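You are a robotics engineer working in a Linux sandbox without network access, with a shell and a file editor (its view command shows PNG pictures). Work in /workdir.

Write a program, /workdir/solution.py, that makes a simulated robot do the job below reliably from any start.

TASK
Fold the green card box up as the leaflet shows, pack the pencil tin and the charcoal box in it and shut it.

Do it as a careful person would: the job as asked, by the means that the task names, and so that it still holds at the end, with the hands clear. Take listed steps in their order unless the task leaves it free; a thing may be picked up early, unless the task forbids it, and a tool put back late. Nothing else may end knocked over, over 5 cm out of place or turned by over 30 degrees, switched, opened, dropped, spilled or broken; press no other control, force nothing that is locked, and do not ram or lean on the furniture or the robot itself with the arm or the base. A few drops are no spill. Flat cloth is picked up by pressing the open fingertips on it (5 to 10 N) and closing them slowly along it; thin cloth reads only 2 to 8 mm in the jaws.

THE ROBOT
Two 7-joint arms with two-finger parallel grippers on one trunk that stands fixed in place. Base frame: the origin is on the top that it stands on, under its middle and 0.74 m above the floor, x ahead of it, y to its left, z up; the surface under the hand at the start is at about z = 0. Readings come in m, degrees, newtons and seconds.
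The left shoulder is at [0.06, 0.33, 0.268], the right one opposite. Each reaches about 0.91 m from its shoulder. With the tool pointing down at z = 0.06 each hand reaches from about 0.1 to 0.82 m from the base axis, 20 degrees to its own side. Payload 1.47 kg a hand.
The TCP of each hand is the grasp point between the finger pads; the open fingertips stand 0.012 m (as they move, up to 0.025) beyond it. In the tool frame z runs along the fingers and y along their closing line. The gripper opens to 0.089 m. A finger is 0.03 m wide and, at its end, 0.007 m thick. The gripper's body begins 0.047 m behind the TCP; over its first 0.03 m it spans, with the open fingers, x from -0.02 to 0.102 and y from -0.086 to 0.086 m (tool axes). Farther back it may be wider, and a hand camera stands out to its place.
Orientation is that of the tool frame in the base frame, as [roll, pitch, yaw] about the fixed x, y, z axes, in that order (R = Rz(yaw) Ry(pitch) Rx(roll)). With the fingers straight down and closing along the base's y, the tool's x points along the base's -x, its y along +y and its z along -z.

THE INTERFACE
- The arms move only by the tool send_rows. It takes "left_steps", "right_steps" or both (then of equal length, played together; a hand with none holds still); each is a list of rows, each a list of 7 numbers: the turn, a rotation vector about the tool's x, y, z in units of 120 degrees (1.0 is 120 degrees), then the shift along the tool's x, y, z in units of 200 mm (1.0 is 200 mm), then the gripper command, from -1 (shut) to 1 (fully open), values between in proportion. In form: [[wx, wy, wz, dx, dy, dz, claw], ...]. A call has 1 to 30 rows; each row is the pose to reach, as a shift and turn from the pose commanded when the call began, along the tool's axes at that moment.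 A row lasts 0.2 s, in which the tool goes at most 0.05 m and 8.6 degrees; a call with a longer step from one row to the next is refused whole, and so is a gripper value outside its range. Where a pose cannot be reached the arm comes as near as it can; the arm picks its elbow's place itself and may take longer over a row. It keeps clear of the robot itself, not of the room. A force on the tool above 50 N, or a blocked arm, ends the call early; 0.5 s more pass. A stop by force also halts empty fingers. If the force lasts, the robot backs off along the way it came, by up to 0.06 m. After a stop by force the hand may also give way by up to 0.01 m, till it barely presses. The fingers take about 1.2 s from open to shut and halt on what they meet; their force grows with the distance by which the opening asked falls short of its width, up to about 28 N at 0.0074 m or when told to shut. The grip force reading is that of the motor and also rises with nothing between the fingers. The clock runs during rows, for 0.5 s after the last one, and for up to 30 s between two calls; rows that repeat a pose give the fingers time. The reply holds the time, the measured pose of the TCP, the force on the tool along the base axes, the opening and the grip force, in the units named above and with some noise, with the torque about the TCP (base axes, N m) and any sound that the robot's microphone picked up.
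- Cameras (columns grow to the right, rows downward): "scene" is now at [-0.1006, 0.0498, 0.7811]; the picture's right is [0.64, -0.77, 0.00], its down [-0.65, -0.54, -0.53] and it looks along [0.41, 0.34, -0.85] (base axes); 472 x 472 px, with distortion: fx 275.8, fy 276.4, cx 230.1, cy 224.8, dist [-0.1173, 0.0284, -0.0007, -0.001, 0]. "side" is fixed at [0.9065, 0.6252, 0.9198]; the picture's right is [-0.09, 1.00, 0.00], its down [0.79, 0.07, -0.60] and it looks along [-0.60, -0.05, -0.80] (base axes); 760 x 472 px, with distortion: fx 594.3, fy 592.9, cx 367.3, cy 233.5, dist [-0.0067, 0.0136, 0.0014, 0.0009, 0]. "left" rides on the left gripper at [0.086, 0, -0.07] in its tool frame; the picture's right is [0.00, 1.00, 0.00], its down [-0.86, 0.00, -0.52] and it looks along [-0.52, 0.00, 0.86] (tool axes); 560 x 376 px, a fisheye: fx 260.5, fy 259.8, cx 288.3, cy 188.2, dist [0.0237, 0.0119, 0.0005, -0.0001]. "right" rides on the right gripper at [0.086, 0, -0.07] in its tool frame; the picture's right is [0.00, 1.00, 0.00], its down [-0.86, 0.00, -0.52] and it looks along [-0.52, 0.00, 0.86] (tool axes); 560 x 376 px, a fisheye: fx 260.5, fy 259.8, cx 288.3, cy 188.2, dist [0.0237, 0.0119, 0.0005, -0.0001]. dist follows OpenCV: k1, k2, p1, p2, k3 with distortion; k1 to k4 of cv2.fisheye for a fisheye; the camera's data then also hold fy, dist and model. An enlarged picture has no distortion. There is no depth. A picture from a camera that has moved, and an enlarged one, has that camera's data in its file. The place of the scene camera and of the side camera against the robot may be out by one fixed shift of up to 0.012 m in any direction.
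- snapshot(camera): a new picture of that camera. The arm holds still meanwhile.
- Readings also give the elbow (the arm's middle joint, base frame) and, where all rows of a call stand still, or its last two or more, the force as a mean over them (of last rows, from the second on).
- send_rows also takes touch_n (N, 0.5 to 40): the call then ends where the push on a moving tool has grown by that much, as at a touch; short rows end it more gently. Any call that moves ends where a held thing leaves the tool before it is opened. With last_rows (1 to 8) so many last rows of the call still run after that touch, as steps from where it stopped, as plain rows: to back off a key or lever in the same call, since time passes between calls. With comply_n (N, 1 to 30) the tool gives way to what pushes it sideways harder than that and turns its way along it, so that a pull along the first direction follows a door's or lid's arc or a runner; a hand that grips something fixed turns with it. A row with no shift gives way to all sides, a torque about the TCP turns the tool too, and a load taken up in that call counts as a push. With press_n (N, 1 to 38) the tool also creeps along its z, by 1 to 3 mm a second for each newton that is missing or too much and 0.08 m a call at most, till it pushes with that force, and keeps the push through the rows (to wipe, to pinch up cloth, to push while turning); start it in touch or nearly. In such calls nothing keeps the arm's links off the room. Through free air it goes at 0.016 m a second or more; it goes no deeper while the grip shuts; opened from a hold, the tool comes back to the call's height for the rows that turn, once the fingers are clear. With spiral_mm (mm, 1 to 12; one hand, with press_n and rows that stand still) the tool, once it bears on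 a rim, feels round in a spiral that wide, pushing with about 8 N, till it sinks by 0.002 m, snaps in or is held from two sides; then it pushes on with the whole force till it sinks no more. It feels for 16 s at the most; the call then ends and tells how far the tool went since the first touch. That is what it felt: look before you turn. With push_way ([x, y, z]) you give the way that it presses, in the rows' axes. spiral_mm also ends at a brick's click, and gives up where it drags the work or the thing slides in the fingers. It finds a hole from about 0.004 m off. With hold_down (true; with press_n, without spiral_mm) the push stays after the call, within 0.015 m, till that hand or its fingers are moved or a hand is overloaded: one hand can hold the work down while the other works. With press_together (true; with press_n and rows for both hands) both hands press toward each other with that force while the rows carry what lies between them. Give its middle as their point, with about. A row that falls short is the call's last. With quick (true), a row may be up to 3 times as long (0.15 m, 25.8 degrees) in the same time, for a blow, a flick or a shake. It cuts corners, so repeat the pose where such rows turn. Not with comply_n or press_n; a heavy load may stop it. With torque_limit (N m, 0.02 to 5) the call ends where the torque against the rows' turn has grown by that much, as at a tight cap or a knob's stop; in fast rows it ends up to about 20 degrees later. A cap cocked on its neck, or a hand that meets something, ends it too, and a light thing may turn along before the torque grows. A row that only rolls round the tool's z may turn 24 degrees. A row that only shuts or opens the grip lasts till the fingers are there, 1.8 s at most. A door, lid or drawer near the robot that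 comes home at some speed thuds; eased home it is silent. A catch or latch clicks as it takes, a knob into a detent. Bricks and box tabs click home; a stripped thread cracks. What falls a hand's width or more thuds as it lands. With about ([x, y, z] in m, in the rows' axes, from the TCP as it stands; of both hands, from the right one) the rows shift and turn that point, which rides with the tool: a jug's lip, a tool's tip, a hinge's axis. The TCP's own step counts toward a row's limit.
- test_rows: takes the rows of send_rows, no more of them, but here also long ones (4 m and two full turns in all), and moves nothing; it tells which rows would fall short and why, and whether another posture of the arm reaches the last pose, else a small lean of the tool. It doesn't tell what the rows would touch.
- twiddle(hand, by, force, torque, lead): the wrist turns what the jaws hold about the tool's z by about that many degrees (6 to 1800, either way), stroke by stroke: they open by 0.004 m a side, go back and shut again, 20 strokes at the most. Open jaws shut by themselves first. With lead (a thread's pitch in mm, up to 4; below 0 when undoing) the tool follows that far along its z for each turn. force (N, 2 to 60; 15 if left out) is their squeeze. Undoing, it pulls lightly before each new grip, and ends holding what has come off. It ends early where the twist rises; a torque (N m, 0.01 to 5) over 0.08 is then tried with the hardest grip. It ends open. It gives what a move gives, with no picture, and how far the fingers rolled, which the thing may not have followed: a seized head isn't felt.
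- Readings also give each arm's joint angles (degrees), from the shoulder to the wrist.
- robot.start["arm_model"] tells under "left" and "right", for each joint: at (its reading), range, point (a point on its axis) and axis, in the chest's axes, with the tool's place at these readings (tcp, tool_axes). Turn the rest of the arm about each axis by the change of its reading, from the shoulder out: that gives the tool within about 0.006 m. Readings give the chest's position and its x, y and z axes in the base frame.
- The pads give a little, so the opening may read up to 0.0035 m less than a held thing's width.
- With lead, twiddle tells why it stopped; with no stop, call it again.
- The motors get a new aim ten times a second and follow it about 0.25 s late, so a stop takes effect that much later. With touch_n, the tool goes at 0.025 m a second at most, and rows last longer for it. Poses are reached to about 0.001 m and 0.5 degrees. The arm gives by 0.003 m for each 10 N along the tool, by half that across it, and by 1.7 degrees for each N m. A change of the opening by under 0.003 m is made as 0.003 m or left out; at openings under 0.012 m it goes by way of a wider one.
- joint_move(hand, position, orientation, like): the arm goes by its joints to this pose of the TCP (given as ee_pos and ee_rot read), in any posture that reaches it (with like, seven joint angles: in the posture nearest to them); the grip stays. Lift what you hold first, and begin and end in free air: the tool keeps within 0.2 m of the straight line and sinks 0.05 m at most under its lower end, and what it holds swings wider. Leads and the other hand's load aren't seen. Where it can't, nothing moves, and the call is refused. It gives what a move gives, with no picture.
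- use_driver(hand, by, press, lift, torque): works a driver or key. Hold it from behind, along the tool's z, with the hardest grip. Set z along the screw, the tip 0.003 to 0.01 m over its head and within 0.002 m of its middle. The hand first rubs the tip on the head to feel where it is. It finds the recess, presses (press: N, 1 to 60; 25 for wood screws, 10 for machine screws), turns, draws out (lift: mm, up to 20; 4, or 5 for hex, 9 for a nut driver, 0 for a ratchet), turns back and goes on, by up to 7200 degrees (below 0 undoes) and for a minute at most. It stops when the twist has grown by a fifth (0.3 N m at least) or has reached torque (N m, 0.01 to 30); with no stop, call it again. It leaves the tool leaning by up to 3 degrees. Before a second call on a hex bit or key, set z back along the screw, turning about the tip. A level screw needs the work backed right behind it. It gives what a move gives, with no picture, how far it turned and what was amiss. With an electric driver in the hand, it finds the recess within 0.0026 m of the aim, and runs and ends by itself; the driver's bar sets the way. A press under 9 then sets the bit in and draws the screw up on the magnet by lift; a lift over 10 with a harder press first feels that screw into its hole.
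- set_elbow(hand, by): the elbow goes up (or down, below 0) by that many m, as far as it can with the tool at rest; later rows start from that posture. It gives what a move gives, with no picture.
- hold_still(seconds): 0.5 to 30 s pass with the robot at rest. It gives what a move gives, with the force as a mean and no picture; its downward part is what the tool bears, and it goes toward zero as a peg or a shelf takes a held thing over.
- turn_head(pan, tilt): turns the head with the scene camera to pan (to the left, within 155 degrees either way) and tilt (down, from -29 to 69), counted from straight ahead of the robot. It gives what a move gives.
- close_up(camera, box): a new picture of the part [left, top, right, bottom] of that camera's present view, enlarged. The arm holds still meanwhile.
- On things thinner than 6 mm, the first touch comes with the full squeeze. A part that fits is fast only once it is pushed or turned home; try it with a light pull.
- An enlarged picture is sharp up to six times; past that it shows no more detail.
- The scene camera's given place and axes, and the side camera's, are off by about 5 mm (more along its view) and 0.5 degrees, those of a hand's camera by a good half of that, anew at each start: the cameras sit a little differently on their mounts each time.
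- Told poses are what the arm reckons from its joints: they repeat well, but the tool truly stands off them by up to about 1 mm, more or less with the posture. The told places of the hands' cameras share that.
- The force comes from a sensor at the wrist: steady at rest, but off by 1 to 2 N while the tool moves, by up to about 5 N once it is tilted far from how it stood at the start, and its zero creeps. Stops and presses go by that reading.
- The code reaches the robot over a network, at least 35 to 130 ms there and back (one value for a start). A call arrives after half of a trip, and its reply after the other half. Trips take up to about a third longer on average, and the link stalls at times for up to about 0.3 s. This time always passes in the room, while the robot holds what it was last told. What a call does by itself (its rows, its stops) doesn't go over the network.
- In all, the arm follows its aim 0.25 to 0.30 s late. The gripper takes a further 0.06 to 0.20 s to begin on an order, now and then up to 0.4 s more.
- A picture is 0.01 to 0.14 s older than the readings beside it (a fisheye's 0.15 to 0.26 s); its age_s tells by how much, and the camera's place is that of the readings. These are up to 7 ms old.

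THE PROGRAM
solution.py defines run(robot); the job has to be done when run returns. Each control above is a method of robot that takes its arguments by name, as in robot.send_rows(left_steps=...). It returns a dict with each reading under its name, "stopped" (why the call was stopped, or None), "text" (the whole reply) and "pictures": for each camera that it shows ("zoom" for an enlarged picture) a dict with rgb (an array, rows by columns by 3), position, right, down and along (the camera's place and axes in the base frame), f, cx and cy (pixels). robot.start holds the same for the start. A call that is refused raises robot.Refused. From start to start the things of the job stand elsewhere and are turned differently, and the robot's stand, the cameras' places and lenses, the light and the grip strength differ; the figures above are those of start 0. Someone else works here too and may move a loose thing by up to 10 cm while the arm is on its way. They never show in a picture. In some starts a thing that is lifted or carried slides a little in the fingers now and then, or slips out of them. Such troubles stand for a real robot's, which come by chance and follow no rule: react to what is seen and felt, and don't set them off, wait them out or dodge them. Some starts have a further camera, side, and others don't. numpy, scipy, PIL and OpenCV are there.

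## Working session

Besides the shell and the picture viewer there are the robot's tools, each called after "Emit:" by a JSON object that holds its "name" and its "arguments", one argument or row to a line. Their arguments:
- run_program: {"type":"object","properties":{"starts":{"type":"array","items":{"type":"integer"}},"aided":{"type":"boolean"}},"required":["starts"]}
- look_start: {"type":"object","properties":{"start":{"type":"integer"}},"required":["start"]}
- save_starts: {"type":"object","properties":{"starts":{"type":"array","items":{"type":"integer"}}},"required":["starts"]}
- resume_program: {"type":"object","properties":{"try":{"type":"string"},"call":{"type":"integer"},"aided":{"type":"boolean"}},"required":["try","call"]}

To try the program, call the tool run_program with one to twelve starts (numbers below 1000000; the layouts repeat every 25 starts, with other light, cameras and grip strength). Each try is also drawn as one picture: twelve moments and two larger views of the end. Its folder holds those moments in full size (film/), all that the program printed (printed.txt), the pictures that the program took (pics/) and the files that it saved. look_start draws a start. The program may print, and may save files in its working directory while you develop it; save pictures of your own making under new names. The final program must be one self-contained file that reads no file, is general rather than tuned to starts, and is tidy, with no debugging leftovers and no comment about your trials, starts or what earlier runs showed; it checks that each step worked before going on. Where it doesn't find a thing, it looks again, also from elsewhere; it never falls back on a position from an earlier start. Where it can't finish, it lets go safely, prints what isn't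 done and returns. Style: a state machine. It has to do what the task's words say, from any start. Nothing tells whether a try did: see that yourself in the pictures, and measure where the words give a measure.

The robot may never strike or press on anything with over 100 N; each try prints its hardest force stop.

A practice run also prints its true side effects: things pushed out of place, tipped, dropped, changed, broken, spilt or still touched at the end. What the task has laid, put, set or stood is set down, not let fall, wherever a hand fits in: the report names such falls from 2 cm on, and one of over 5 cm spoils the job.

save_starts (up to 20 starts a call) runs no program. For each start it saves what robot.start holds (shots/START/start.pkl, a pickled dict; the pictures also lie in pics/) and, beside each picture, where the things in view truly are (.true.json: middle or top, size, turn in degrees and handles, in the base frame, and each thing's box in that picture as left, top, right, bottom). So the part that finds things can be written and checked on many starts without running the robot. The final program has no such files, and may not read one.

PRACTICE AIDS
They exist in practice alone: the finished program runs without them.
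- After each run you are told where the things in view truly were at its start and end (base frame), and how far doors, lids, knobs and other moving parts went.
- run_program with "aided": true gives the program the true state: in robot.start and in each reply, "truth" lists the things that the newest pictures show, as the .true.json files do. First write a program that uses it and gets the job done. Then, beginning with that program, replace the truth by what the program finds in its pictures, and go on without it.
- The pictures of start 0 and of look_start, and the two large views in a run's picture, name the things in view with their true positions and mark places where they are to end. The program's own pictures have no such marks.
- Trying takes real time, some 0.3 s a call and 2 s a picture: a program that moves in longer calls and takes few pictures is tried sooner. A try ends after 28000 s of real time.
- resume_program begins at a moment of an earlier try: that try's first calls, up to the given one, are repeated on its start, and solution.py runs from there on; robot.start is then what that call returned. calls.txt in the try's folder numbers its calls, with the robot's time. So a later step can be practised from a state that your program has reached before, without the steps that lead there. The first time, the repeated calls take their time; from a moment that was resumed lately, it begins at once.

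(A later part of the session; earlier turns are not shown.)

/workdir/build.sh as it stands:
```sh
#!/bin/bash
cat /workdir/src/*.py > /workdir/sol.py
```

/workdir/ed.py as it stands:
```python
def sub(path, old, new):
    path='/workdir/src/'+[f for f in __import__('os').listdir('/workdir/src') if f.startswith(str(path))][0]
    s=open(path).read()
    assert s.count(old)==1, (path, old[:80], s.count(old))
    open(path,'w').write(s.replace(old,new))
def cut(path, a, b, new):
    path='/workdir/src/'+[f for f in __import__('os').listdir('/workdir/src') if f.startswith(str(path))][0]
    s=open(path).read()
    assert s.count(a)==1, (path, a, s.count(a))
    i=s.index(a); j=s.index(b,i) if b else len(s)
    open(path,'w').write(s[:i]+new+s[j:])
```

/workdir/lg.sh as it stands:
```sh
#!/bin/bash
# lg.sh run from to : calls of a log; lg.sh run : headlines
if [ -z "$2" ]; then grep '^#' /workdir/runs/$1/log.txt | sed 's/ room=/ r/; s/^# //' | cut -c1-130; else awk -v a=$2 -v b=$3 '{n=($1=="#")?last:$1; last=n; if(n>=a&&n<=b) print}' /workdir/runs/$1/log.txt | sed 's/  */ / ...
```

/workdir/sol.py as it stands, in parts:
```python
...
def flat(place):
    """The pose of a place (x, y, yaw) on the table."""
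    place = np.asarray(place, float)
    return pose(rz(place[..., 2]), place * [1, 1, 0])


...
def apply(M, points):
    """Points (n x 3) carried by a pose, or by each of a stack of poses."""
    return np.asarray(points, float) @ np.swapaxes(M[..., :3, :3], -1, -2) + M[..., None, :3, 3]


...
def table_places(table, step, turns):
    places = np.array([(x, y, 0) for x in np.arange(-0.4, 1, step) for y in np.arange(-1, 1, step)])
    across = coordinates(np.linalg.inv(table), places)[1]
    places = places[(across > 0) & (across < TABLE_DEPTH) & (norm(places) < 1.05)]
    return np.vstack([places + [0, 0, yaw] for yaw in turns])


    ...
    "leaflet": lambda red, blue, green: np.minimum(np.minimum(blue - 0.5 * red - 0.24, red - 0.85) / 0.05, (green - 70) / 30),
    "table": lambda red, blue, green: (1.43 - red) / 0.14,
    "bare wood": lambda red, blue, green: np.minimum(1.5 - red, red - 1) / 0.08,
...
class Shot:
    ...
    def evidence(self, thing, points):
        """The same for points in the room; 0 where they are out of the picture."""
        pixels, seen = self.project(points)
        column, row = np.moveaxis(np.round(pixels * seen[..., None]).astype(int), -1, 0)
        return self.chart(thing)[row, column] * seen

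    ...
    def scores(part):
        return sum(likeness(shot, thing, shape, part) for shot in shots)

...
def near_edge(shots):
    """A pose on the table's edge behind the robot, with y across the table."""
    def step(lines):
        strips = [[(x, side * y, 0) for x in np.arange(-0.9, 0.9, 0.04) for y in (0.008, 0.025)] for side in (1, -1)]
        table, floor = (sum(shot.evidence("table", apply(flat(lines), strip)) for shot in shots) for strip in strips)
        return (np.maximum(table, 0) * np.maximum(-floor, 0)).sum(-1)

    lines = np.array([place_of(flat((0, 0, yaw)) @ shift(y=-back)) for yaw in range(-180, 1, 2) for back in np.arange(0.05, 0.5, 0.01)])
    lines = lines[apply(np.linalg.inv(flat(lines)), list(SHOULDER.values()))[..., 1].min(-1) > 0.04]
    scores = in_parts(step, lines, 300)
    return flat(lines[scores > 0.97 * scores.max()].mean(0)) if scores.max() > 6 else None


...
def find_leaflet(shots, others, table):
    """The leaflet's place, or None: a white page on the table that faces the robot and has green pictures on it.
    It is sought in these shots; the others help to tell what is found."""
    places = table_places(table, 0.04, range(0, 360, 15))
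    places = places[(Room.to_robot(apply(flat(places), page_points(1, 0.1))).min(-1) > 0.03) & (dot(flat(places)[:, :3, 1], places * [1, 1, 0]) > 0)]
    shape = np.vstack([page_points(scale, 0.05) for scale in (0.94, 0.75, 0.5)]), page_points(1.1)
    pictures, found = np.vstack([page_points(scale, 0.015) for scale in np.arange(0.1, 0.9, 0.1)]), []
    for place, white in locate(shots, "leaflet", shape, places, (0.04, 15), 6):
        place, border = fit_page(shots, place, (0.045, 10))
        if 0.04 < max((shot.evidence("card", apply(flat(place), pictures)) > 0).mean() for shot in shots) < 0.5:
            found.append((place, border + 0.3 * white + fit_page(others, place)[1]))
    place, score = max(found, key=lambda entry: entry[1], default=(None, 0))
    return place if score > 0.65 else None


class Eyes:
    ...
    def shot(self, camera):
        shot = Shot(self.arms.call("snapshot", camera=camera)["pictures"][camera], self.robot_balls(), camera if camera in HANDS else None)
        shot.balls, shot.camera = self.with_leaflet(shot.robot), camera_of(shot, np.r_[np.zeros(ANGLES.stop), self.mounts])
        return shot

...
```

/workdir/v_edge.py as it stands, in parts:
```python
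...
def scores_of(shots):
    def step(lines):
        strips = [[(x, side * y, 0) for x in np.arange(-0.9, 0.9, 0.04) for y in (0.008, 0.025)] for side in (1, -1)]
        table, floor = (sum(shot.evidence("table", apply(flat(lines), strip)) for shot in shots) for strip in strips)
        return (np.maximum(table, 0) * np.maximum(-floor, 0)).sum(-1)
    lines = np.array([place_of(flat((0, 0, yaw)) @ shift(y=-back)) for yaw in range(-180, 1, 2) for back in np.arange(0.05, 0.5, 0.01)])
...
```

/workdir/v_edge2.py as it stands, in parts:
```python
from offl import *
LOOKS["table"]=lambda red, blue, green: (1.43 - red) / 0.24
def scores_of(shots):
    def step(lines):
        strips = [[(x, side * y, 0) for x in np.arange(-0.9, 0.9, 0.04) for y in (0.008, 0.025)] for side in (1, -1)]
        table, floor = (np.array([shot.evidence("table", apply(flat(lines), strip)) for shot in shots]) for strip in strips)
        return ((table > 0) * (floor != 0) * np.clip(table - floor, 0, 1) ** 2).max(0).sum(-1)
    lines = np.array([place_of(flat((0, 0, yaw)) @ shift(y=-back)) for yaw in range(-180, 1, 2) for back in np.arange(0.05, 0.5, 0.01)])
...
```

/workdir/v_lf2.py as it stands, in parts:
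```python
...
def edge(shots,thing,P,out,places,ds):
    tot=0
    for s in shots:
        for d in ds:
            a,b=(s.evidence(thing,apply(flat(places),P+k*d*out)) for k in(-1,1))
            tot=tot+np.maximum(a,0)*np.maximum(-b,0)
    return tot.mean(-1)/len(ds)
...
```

```bash
cd /workdir && export OMP_NUM_THREADS=1 OPENBLAS_NUM_THREADS=1; python - <<'E'
from ed import *
sub(50,'(1.43 - red) / 0.14','(1.43 - red) / 0.24')
sub(55,'''        table, floor = (sum(shot.evidence("table", apply(flat(lines), strip)) for shot in shots) for strip in strips)
        return (np.maximum(table, 0) * np.maximum(-floor, 0)).sum(-1)''','''        table, floor = (np.array([shot.evidence("table", apply(flat(lines), strip)) for shot in shots]) for strip in strips)
        return ((table > 0) * (floor != 0) * np.clip(table - floor, 0, 1) ** 2).max(0).sum(-1)''')
sub(55,"if scores.max() > 6 else None","if scores.max() > 10 else None")
sub(55,'''    """The leaflet's place, or None: a white page on the table that faces the robot and has green pictures on it.
    It is sought in these shots; the others help to tell what is found."""
    places = table_places(table, 0.04, range(0, 360, 15))
''','''    """The leaflet's place, or None: a white page with green pictures on it that faces the robot and the table's near edge.
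    It is sought in these shots; the others help to tell what is found."""
    places = table_places(table, 0.04, range(0, 360, 15))
    places = places[flat(places)[:, :3, 1] @ table[:3, 1] > 0.6]
''')
E
grep -n -A8 "^def table_places" src/*.py; ./build.sh; for r in 230 255; do echo == $r; ./lg.sh 091_start$r | grep -v "^OK" | cut -c1-110; done
```

```text
src/30_plan.py:278:def table_places(table, step, turns):
src/30_plan.py-279-    places = np.array([(x, y, 0) for x in np.arange(-0.4, 1, step) for y in np.arange(-1, 1, step)])
src/30_plan.py-280-    across = coordinates(np.linalg.inv(table), places)[1]
src/30_plan.py-281-    places = places[(across > 0) & (across < TABLE_DEPTH) & (norm(places) < 1.05)]
src/30_plan.py-282-    return np.vstack([places + [0, 0, yaw] for yaw in turns])
src/30_plan.py-283-
src/30_plan.py-284-
src/30_plan.py-285-def roomy_places(room, least):
src/30_plan.py-286-    """How many places on the table have that much room for the front wall, which takes the most."""
== 230
LEAFLET 19 moved (0,0,0.0) err (2,-3,0.7) updated
19 t=32 clear charcoal box [left side] v1 by right r24 at (17,555,-176.4) -> (257,-45,-281.4)
50 t=109 shift_box  [left side] v1 by right r24 at (17,555,-176.4) -> (257,-45,-281.4)
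60 t=155 shift_box  [left side] v1 by right r24 at (23,524,176.7) -> (283,-136,184.2)
76 t=212 clear charcoal box [right side] v0 by right r24 at (2,464,179.8) -> (302,-76,59.8)
LEAFLET 117 moved (18,4,-1.0) err (1,-1,0.2) updated
117 t=306 shift_box  [right side] v0 by right r24 at (2,464,179.8) -> (302,-76,57.6)
LEAFLET 144 moved (18,4,-1.0) err (38,3,0.2) updated
144 t=382 shift_box  [left side] v1 by right r24 at (47,455,166.8) -> (287,-145,181.8)
159 t=434 shift_box  [left side] v1 by right r24 at (37,427,173.8) -> (297,-153,181.3)
169 t=479 shift_box  [left side] v1 by right r24 at (30,397,-179.2) -> (290,-143,-181.4)
188 t=535 shift_box  [left side] v1 by right r24 at (39,368,-179.4) -> (299,-132,-179.4)
200 t=584 shift_box  [left side] v0 by left r9 at (58,314,-179.2) -> (148,94,-179.2)
211 t=604 shift_box  [left side] v1 by right r24 at (56,286,-179.7) -> (296,-134,-179.7)
TROUBLE at 241 in shift_box: the right arm finds no clear way
250 t=691 shift_box  [right side] v1 by right r23 at (56,284,-179.7) -> (316,-136,-172.2)
267 t=745 shift_box  [left side] v1 by right r11 at (71,208,175.1) -> (201,-95,175.1)
278 t=768 shift_box  [left side] v1 by right r24 at (76,132,170.6) -> (246,-148,170.6)
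290 t=794 shift_box  [left side] v1 by right r24 at (88,82,166.2) -> (268,-158,166.2)
316 t=840 shift_box  [left side] v1 by right r24 at (107,16,162.3) -> (247,-144,162.3)
330 t=863 shift_box  [left side] v1 by right r24 at (127,-51,156.2) -> (277,-191,156.2)
343 t=885 shift_box  [left side] v1 by right r24 at (211,-104,151.5) -> (291,-187,151.5)
356 t=904 shift_box  [left side] v1 by right r24 at (273,-147,149.9) -> (303,-177,149.9)
369 t=922 crease  [left side] v1 by right r21 at (309,-175,148.6)
TROUBLE at 408 in choose: no hand finds a place to look from
415 t=998 shift_box  [right side] v1 by right r24 at (308,-175,148.2) -> (368,-81,183.4)
432 t=1029 crease  [right side] v1 by right r24 at (369,-81,-176.6)
TROUBLE at 465 in choose: no hand finds a place to look from
472 t=1100 shift_box  [right back ear] v1 by right r22 at (375,-79,-173.9) -> (315,-79,-218.9)
491 t=1132 crease  [right back ear] v1 by right r21 at (315,-80,141.0)
516 t=1176 crease  [left back ear] v1 by right r17 at (320,-79,141.3)
LEAFLET 541 moved (20,37,5.0) err (1,-1,-0.8) updated
541 t=1218 shift_box  [left front ear] v0 by right r24 at (318,-79,141.4) -> (318,-79,103.9)
557 t=1242 crease  [left front ear] v0 by right r23 at (319,-79,104.5)
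LEAFLET 589 moved (20,37,5.0) err (-7,1,-0.2) updated
589 t=1292 crease  [right front ear] v0 by right r24 at (318,-83,104.6)
610 t=1328 shift_box  [front wall] v0 by right r24 at (318,-83,104.2) -> (298,-183,27.0)
641 t=1387 crease  [front wall] v0 by right r24 at (298,-185,27.0)
695 t=1500 shift_box  [right wing] v0 by left r24 at (300,-184,27.8) -> (340,-224,20.3)
711 t=1530 crease  [right wing] v0 by left r24 at (341,-225,20.3)
752 t=1603 crease  [left wing] v0 by right r18 at (336,-225,19.6)
795 t=1676 crease  [flap] v0 by left r18 at (354,-220,21.9)
833 t=1739 shift_box  [back wall] v0 by left r12 at (360,-222,22.8) -> (360,-308,0.3)
851 t=1768 crease  [back wall] v0 by left r12 at (359,-308,0.3)
TROUBLE at 877 in crease: the left arm falls short
908 t=1888 shift_box  [back wall] v0 by right r18 at (355,-402,-2.2) -> (341,-128,185.3)
931 t=1966 crease  [back wall] v0 by right r18 at (339,-128,-174.3)
961 t=2029 pack  [pencil tin] v0 by left r24 at (342,-130,-175.1)
TROUBLE at 977 in pack: the left arm was stopped: stopped in row 8 (left hand): the held thing left the tool; 
984 t=2067 pack  [pencil tin] v0 by left r24 at (339,-130,-173.9)
1010 t=2110 pack  [charcoal box] v0 by left r24 at (344,-129,-175.5)
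1047 t=2172 crease  [lid] v0 by right r18 at (339,-131,-174.1)
LEAFLET 1085 moved (20,37,5.0) err (2,-2,-0.2) updated
1085 shift_leaflet (402,348,-75.2) -> (362,365,-80.7) true (403,351,-75.0)
END missing [] t=2278 calls=1109 wall=4164 cpu=766 leaflet (40,-13,5.0)
== 255
LEAFLET 10 moved (0,0,0.0) err (3,4,-0.5) 
10 t=15 shift_box  [left side] v1 by left r24 at (17,558,-176.8) -> (331,-96,-164.1)
19 t=67 clear charcoal box [right side] v1 by right r24 at (25,537,177.4) -> (325,-103,199.9)
37 t=126 shift_box  [right side] v1 by right r24 at (25,537,177.4) -> (325,-103,199.9)
56 t=183 shift_box  [right side] v1 by right r22 at (1,492,-179.5) -> (281,-74,-149.5)
67 t=231 shift_box  [right side] v1 by right r23 at (-49,438,-171.4) -> (291,-82,-148.9)
80 t=281 shift_box  [left side] v1 by right r24 at (-77,376,-168.6) -> (263,-44,-283.4)
93 t=337 shift_box  [right side] v1 by right r24 at (-91,376,-175.3) -> (309,-104,-155.1)
105 t=387 shift_box  [right side] v1 by right r24 at (-92,343,-174.9) -> (322,-97,-162.1)
133 t=466 shift_box  [right side] v1 by right r24 at (-73,285,-173.8) -> (327,-95,-161.1)
144 t=509 shift_box  [right side] v0 by right r23 at (-67,272,-173.4) -> (279,-54,-283.7)
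155 t=555 clear charcoal box [left side] v1 by left r15 at (-32,225,-169.1) -> (241,-72,-169.1)
177 t=603 shift_box  [left side] v1 by left r17 at (-32,225,-169.1) -> (231,-52,-169.1)
190 t=622 shift_box  [right side] v1 by right r24 at (-16,189,-167.0) -> (284,-91,-167.0)
226 t=690 shift_box  [left side] v1 by right r24 at (-23,146,-169.6) -> (267,-104,-169.6)
261 t=742 shift_box  [right side] v1 by right r24 at (-7,116,-168.0) -> (273,-104,-168.0)
287 t=787 shift_box  [right side] v1 by right r24 at (12,76,-168.4) -> (272,-97,-168.4)
319 t=848 clear charcoal box [left side] v1 by right r24 at (71,38,-175.9) -> (221,-122,-175.9)
353 t=910 shift_box  [left side] v1 by right r24 at (71,38,-175.9) -> (221,-122,-175.9)
366 t=935 shift_box  [left side] v1 by right r24 at (141,4,176.4) -> (301,-159,176.4)
388 t=971 shift_box  [left side] v1 by right r24 at (205,-49,173.1) -> (315,-169,173.1)
403 t=995 crease  [left side] v1 by right r22 at (278,-109,172.5)
TROUBLE at 419 in crease: the left arm finds no clear way
424 t=1057 crease  [left side] v1 by right r13 at (278,-109,172.5)
TROUBLE at 442 in crease: the left arm finds no clear way
447 t=1122 shift_box  [left side] v0 by right r21 at (278,-108,172.6) -> (348,-95,172.6)
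462 t=1148 shift_box  [left side] v0 by right r21 at (362,-103,171.6) -> (349,-100,171.6)
474 t=1162 crease  [left side] v0 by right r18 at (352,-102,171.9)
524 t=1248 shift_box  [right side] v1 by right r23 at (348,-107,173.2) -> (282,-81,210.7)
545 t=1282 crease  [right side] v1 by right r21 at (282,-79,-150.0)
TROUBLE at 561 in crease: the left arm finds no clear way
566 t=1341 shift_box  [right side] v0 by right r23 at (283,-79,-149.9) -> (263,-33,-137.2)
578 t=1360 crease  [right side] v0 by right r24 at (263,-32,-137.6)
621 t=1435 crease  [right back ear] v0 by left r24 at (267,-32,-138.6)
650 t=1482 crease  [left back ear] v0 by left r21 at (271,-33,-139.3)
672 t=1516 shift_box  [right front ear] v0 by left r22 at (271,-32,-139.3) -> (397,-86,-176.8)
685 t=1538 crease  [right front ear] v0 by left r23 at (398,-86,-177.1)
711 t=1578 shift_box  [left front ear] v0 by right r24 at (399,-87,-176.8) -> (319,-87,-189.6)
724 t=1600 crease  [left front ear] v0 by right r24 at (321,-87,169.7)
753 t=1654 shift_box  [front wall] v0 by right r24 at (320,-91,170.1) -> (320,-191,29.8)
770 t=1701 crease  [front wall] v0 by right r24 at (320,-189,29.4)
823 t=1804 crease  [right wing] v0 by left r15 at (322,-188,30.1)
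TROUBLE at 849 in crease: the left arm finds no clear way
855 t=1857 shift_box  [right wing] v0 by left r22 at (319,-186,30.3) -> (345,-260,5.6)
884 t=1906 crease  [right wing] v0 by left r21 at (344,-259,5.1)
923 t=1968 crease  [left wing] v0 by right r17 at (338,-257,4.4)
TROUBLE at 929 in crease: the left arm finds no clear way
934 t=2009 shift_box  [left wing] v0 by right r15 at (339,-257,4.4) -> (345,-263,26.9)
950 t=2033 crease  [left wing] v0 by right r13 at (344,-263,26.5)
TROUBLE at 956 in crease: the left arm finds no clear way
961 t=2074 shift_box  [left wing] v0 by right r15 at (343,-263,26.7) -> (383,-283,11.7)
973 t=2093 crease  [left wing] v0 by right r14 at (384,-283,11.7)
1015 t=2169 crease  [flap] v0 by left r18 at (397,-280,14.3)
1055 t=2241 shift_box  [back wall] v0 by right r20 at (402,-284,14.8) -> (248,-164,89.8)
1073 t=2277 crease  [back wall] v0 by right r19 at (248,-164,89.4)
LEAFLET 1125 moved (-0,9,2.0) err (1,1,0.0) updated
1125 t=2366 pack  [pencil tin] v0 by left r21 at (249,-164,89.3)
1166 t=2436 pack  [charcoal box] v0 by left r21 at (250,-161,90.5)
1202 t=2496 crease  [lid] v0 by right r19 at (248,-161,90.3)
END missing [] t=2542 calls=1228 wall=4526 cpu=940 leaflet (9,2,2.0)
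```

```bash
cd /workdir && ./lg.sh 091_start230 1080 1110 170; echo; ./lg.sh 091_start230 514 542 170; tail -3 runs/091_start230/printed.txt | cut -c1-200; ls runs/091_start230 | grep -v pkl
```

```text
 1080 t=2233 go<travel:992 l tip=[8.1 -382.7 265.8] F=[-0.1 -0.1 -0.8] w=0.0 el=167 
 1081 t=2234 set_ go<travel:992 
 1082 t=2235 set_ go<travel:992 
 1083 t=2236 hold go<travel:992 l tip=[8.8 -382.9 266.1] F=[-0.4 0. -0.5] w=0.0 el=57 
 1084 t=2238 go<travel:992 l tip=[7.9 -382.3 267.1] F=[-0.2 -0.1 -0.4] w=0.0 el=58 
 1085 t=2238 snap view<look_at_leaflet:1493 
# LEAFLET 1085 moved (20,37,5.0) err (2,-2,-0.2) updated
# 1085 shift_leaflet (402,348,-75.2) -> (362,365,-80.7) true (403,351,-75.0)
 1086 t=2241 go<travel:992 l tip=[-123. -526.3 308.8] F=[0.1 0.2 -0.7] w=69.6 el=66 
 1087 t=2242 go<travel:992 l tip=[-134.6 -555.7 314.2] F=[-0. -0.2 -0.7] w=69.6 el=72 
 1088 t=2243 set_ go<travel:992 
 1089 t=2245 go<travel:992 l tip=[-114.6 -703.6 281.5] F=[-0. -0.4 -0.6] w=69.6 el=111 
 1090 t=2247 set_ go<travel:992 
 1091 t=2248 hold go<travel:992 l tip=[-115.2 -703.7 282.3] F=[0.1 -0.1 -0.4] w=69.6 
 1092 t=2249 go<travel:992 l tip=[-114.7 -703. 279.4] F=[-0.4 -0.3 -0.6] w=69.6 
 1093 t=2252 slide_leaflet<shift_leaflet:2092 l tip=[-101.2 -653.9 239.] F=[-0.1 -0.1 -0.5] w=69.6 
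 1094 t=2256 slide_leaflet<shift_leaflet:2094 l tip=[-100.1 -649.8 235.1] F=[-0.6 -0.9 -0.5] w=2.8 
 1095 t=2259 slide_leaflet<shift_leaflet:2095 l tip=[-79.1 -668.2 235.5] F=[-0.1 -0.4 -0.5] w=3.2 
 1096 t=2262 slide_leaflet<shift_leaflet:2099 l tip=[-80.2 -671.7 239.1] F=[-0.1 -0.2 -0.5] w=70.0 
 1097 t=2264 slide_leaflet<shift_leaflet:2100 l tip=[-98.7 -719.8 279.4] F=[0.3 -0. -1.] w=70.0 
 1098 t=2264 snap follow_leaflet<slide_leaflet:1545 
 1099 t=2268 go<travel:992 l tip=[-119.1 -643.6 312.] F=[-0.1 0.3 -0.8] w=70.0 
 1100 t=2270 go<travel:992 l tip=[-92.3 -510. 303.1] F=[-0.3 -0.4 -0.6] w=70.0 
 1101 t=2270 snap view<look_at_leaflet:1493 
 1102 t=2273 go<travel:992 l tip=[71.4 -375.8 297.6] F=[-0.2 -0.2 -0.4] w=70.0 el=73 
 1103 t=2274 go<travel:992 l tip=[111.6 -372.1 296.1] F=[-0.3 0.2 -0.6] w=70.0 el=117 
 1104 t=2276 set_ go<travel:992 
 1105 t=2276 snap view<look_at_leaflet:1493 
 1106 t=2276 snap follow_leaflet<slide_leaflet:1550 
 1107 t=2276 snap watch_leaflet<choose:1554 
 1108 t=2277 let_go<finish:2398 l tip=[111.4 -372.2 296.5] F=[-0.1 0. -0.5] w=70.0 
 1109 t=2278 let_go<finish:2398 r tip=[4.2 18.5 132.2] F=[0.1 -0.3 -0.5] w=0.0 el=48 
# END missing [] t=2278 calls=1109 wall=4164 cpu=766 leaflet (40,-13,5.0)

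 514 t=1176 snap look_at_box<check:1598 
 515 t=1176 snap look_at_box<check:1598 
 515 trk lr (320,-79,141.3) n=256 f=0.85 sd=0.4,0.08 RBE=91~1.3(13, 11) 0s
 515 ERR (-0,-1,0.8) LS+4 p(-5,-2,1.0)
# OK right back ear 91 true 91
 516 t=1176 snap watch_leaflet<choose:1554 
# 516 t=1176 crease [left back ear] v1 by right room=17 at (320,-79,141.3)
 517 t=1180 go<travel:992 r tip=[-35.1 47.8 86.2] F=[0.5 -0.4 0.2] w=0.0 el=57 O=[6 1 26] 
 518 t=1181 set_ go<travel:992 
 519 t=1183 go<travel:992 r tip=[-138.8 95. 75.2] F=[0.5 -0.4 0.] w=0.0 O=[6 1 26] 
 520 t=1184 set_ go<travel:992 
 521 t=1184 snap look_at_box<approach:1598 
 522 t=1184 snap look_at_box<approach:1598 
 522 trk lr (319,-79,141.2) n=180 f=0.80 sd=0.3,0.06 0s
 522 ERR (1,-1,0.7) LS+4 p(-5,-2,1.0)
 523 t=1185 approach<ear:1702 r tip=[-139.3 94.3 75.4] F=[0.4 -0.5 0.1] w=0.0 O=[6 1 26] 
 524 t=1189 ear:1835 r tip=[-139.5 94.4 9.6] F=[0.4 -0.3 0.1] w=0.0 O=[5 1 25] 
 525 t=1192 ear:1837 r tip=[-57.1 50.4 10.2] F=[0.9 0.2 0.] w=0.0 O=[6 1 25] LBE=158 LS=87
 526 t=1198 hold ear:1838 r tip=[-56.8 50.4 10.1] F=[0.8 -0.2 0.4] w=0.0 O=[5 1 25] 
 527 t=1201 ear:1839 r tip=[-126.3 50. 35.2] F=[0.3 -0.5 0.] w=0.0 O=[5 3 27] LBE=92
 528 t=1202 ear:1840 r tip=[-102.2 49.8 34.9] F=[-4.7 0.3 0.] w=0.0 O=[5 3 27] LS=92
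 529 t=1204 ear:1841 r tip=[-125.1 49.8 85.1] F=[0.4 -0.5 -0.1] w=0.0 O=[5 2 27] 
 530 t=1204 snap look_at_box<check:1598 
 531 t=1204 snap look_at_box<check:1598 
 531 trk lr (319,-79,141.1) n=205 f=0.92 sd=0.3,0.06 LBE=93~0.5(30, 2) 0s
 531 ERR (1,-1,0.3) p(-5,-2,1.0)
# OK left back ear 93 true 92
 532 t=1204 snap watch_leaflet<choose:1554 
 533 t=1210 release<choose:1743 l tip=[3.6 -42.2 97.1] F=[0.6 -0.7 -0.8] w=0.0 
 534 t=1211 hold release<choose:1744 l tip=[3.5 -42.4 96.9] F=[0.4 -1. -0.7] w=0.0 
 535 t=1212 release<choose:1744 l tip=[0.9 -41.4 110.] F=[0.6 -1.1 -0.4] w=0.0 
 536 t=1212 snap look_at_box<choose:1598 
 537 t=1212 snap look_at_box<choose:1598 
 537 trk lr (318,-79,141.4) n=296 f=0.91 sd=0.3,0.06 0s
 537 ERR (1,-1,0.3) p(-5,-2,1.0)
 538 t=1212 snap watch_leaflet<choose:1554 
 539 t=1216 go<travel:992 l tip=[45.7 -211.9 224.8] F=[0.4 -1.1 -0.8] w=0.0 
 540 t=1218 go<travel:992 l tip=[100.9 -293.9 297.6] F=[0.3 -0.8 -0.7] w=0.0 
 541 t=1218 snap view<look_at_leaflet:1493 
# LEAFLET 541 moved (20,37,5.0) err (1,-1,-0.8) updated
# 541 t=1218 shift_box [left front ear] v0 by right room=24 at (318,-79,141.4) -> (318,-79,103.9)
 542 t=1223 go<travel:992 l tip=[65.5 -107.7 163.3] F=[0.5 -0.8 -0.6] w=35.2 
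# TROUBLE at 877 in crease: the left arm falls short
# TROUBLE at 977 in pack: the left arm was stopped: stopped in row 8 (left hand): the held thing left the tool; the comm
# END missing [] t=2278 calls=1109 wall=4164 cpu=766 leaflet (40,-13,5.0)
calls.txt
film
film.png
log.txt
pics
printed.txt
solution.py
```

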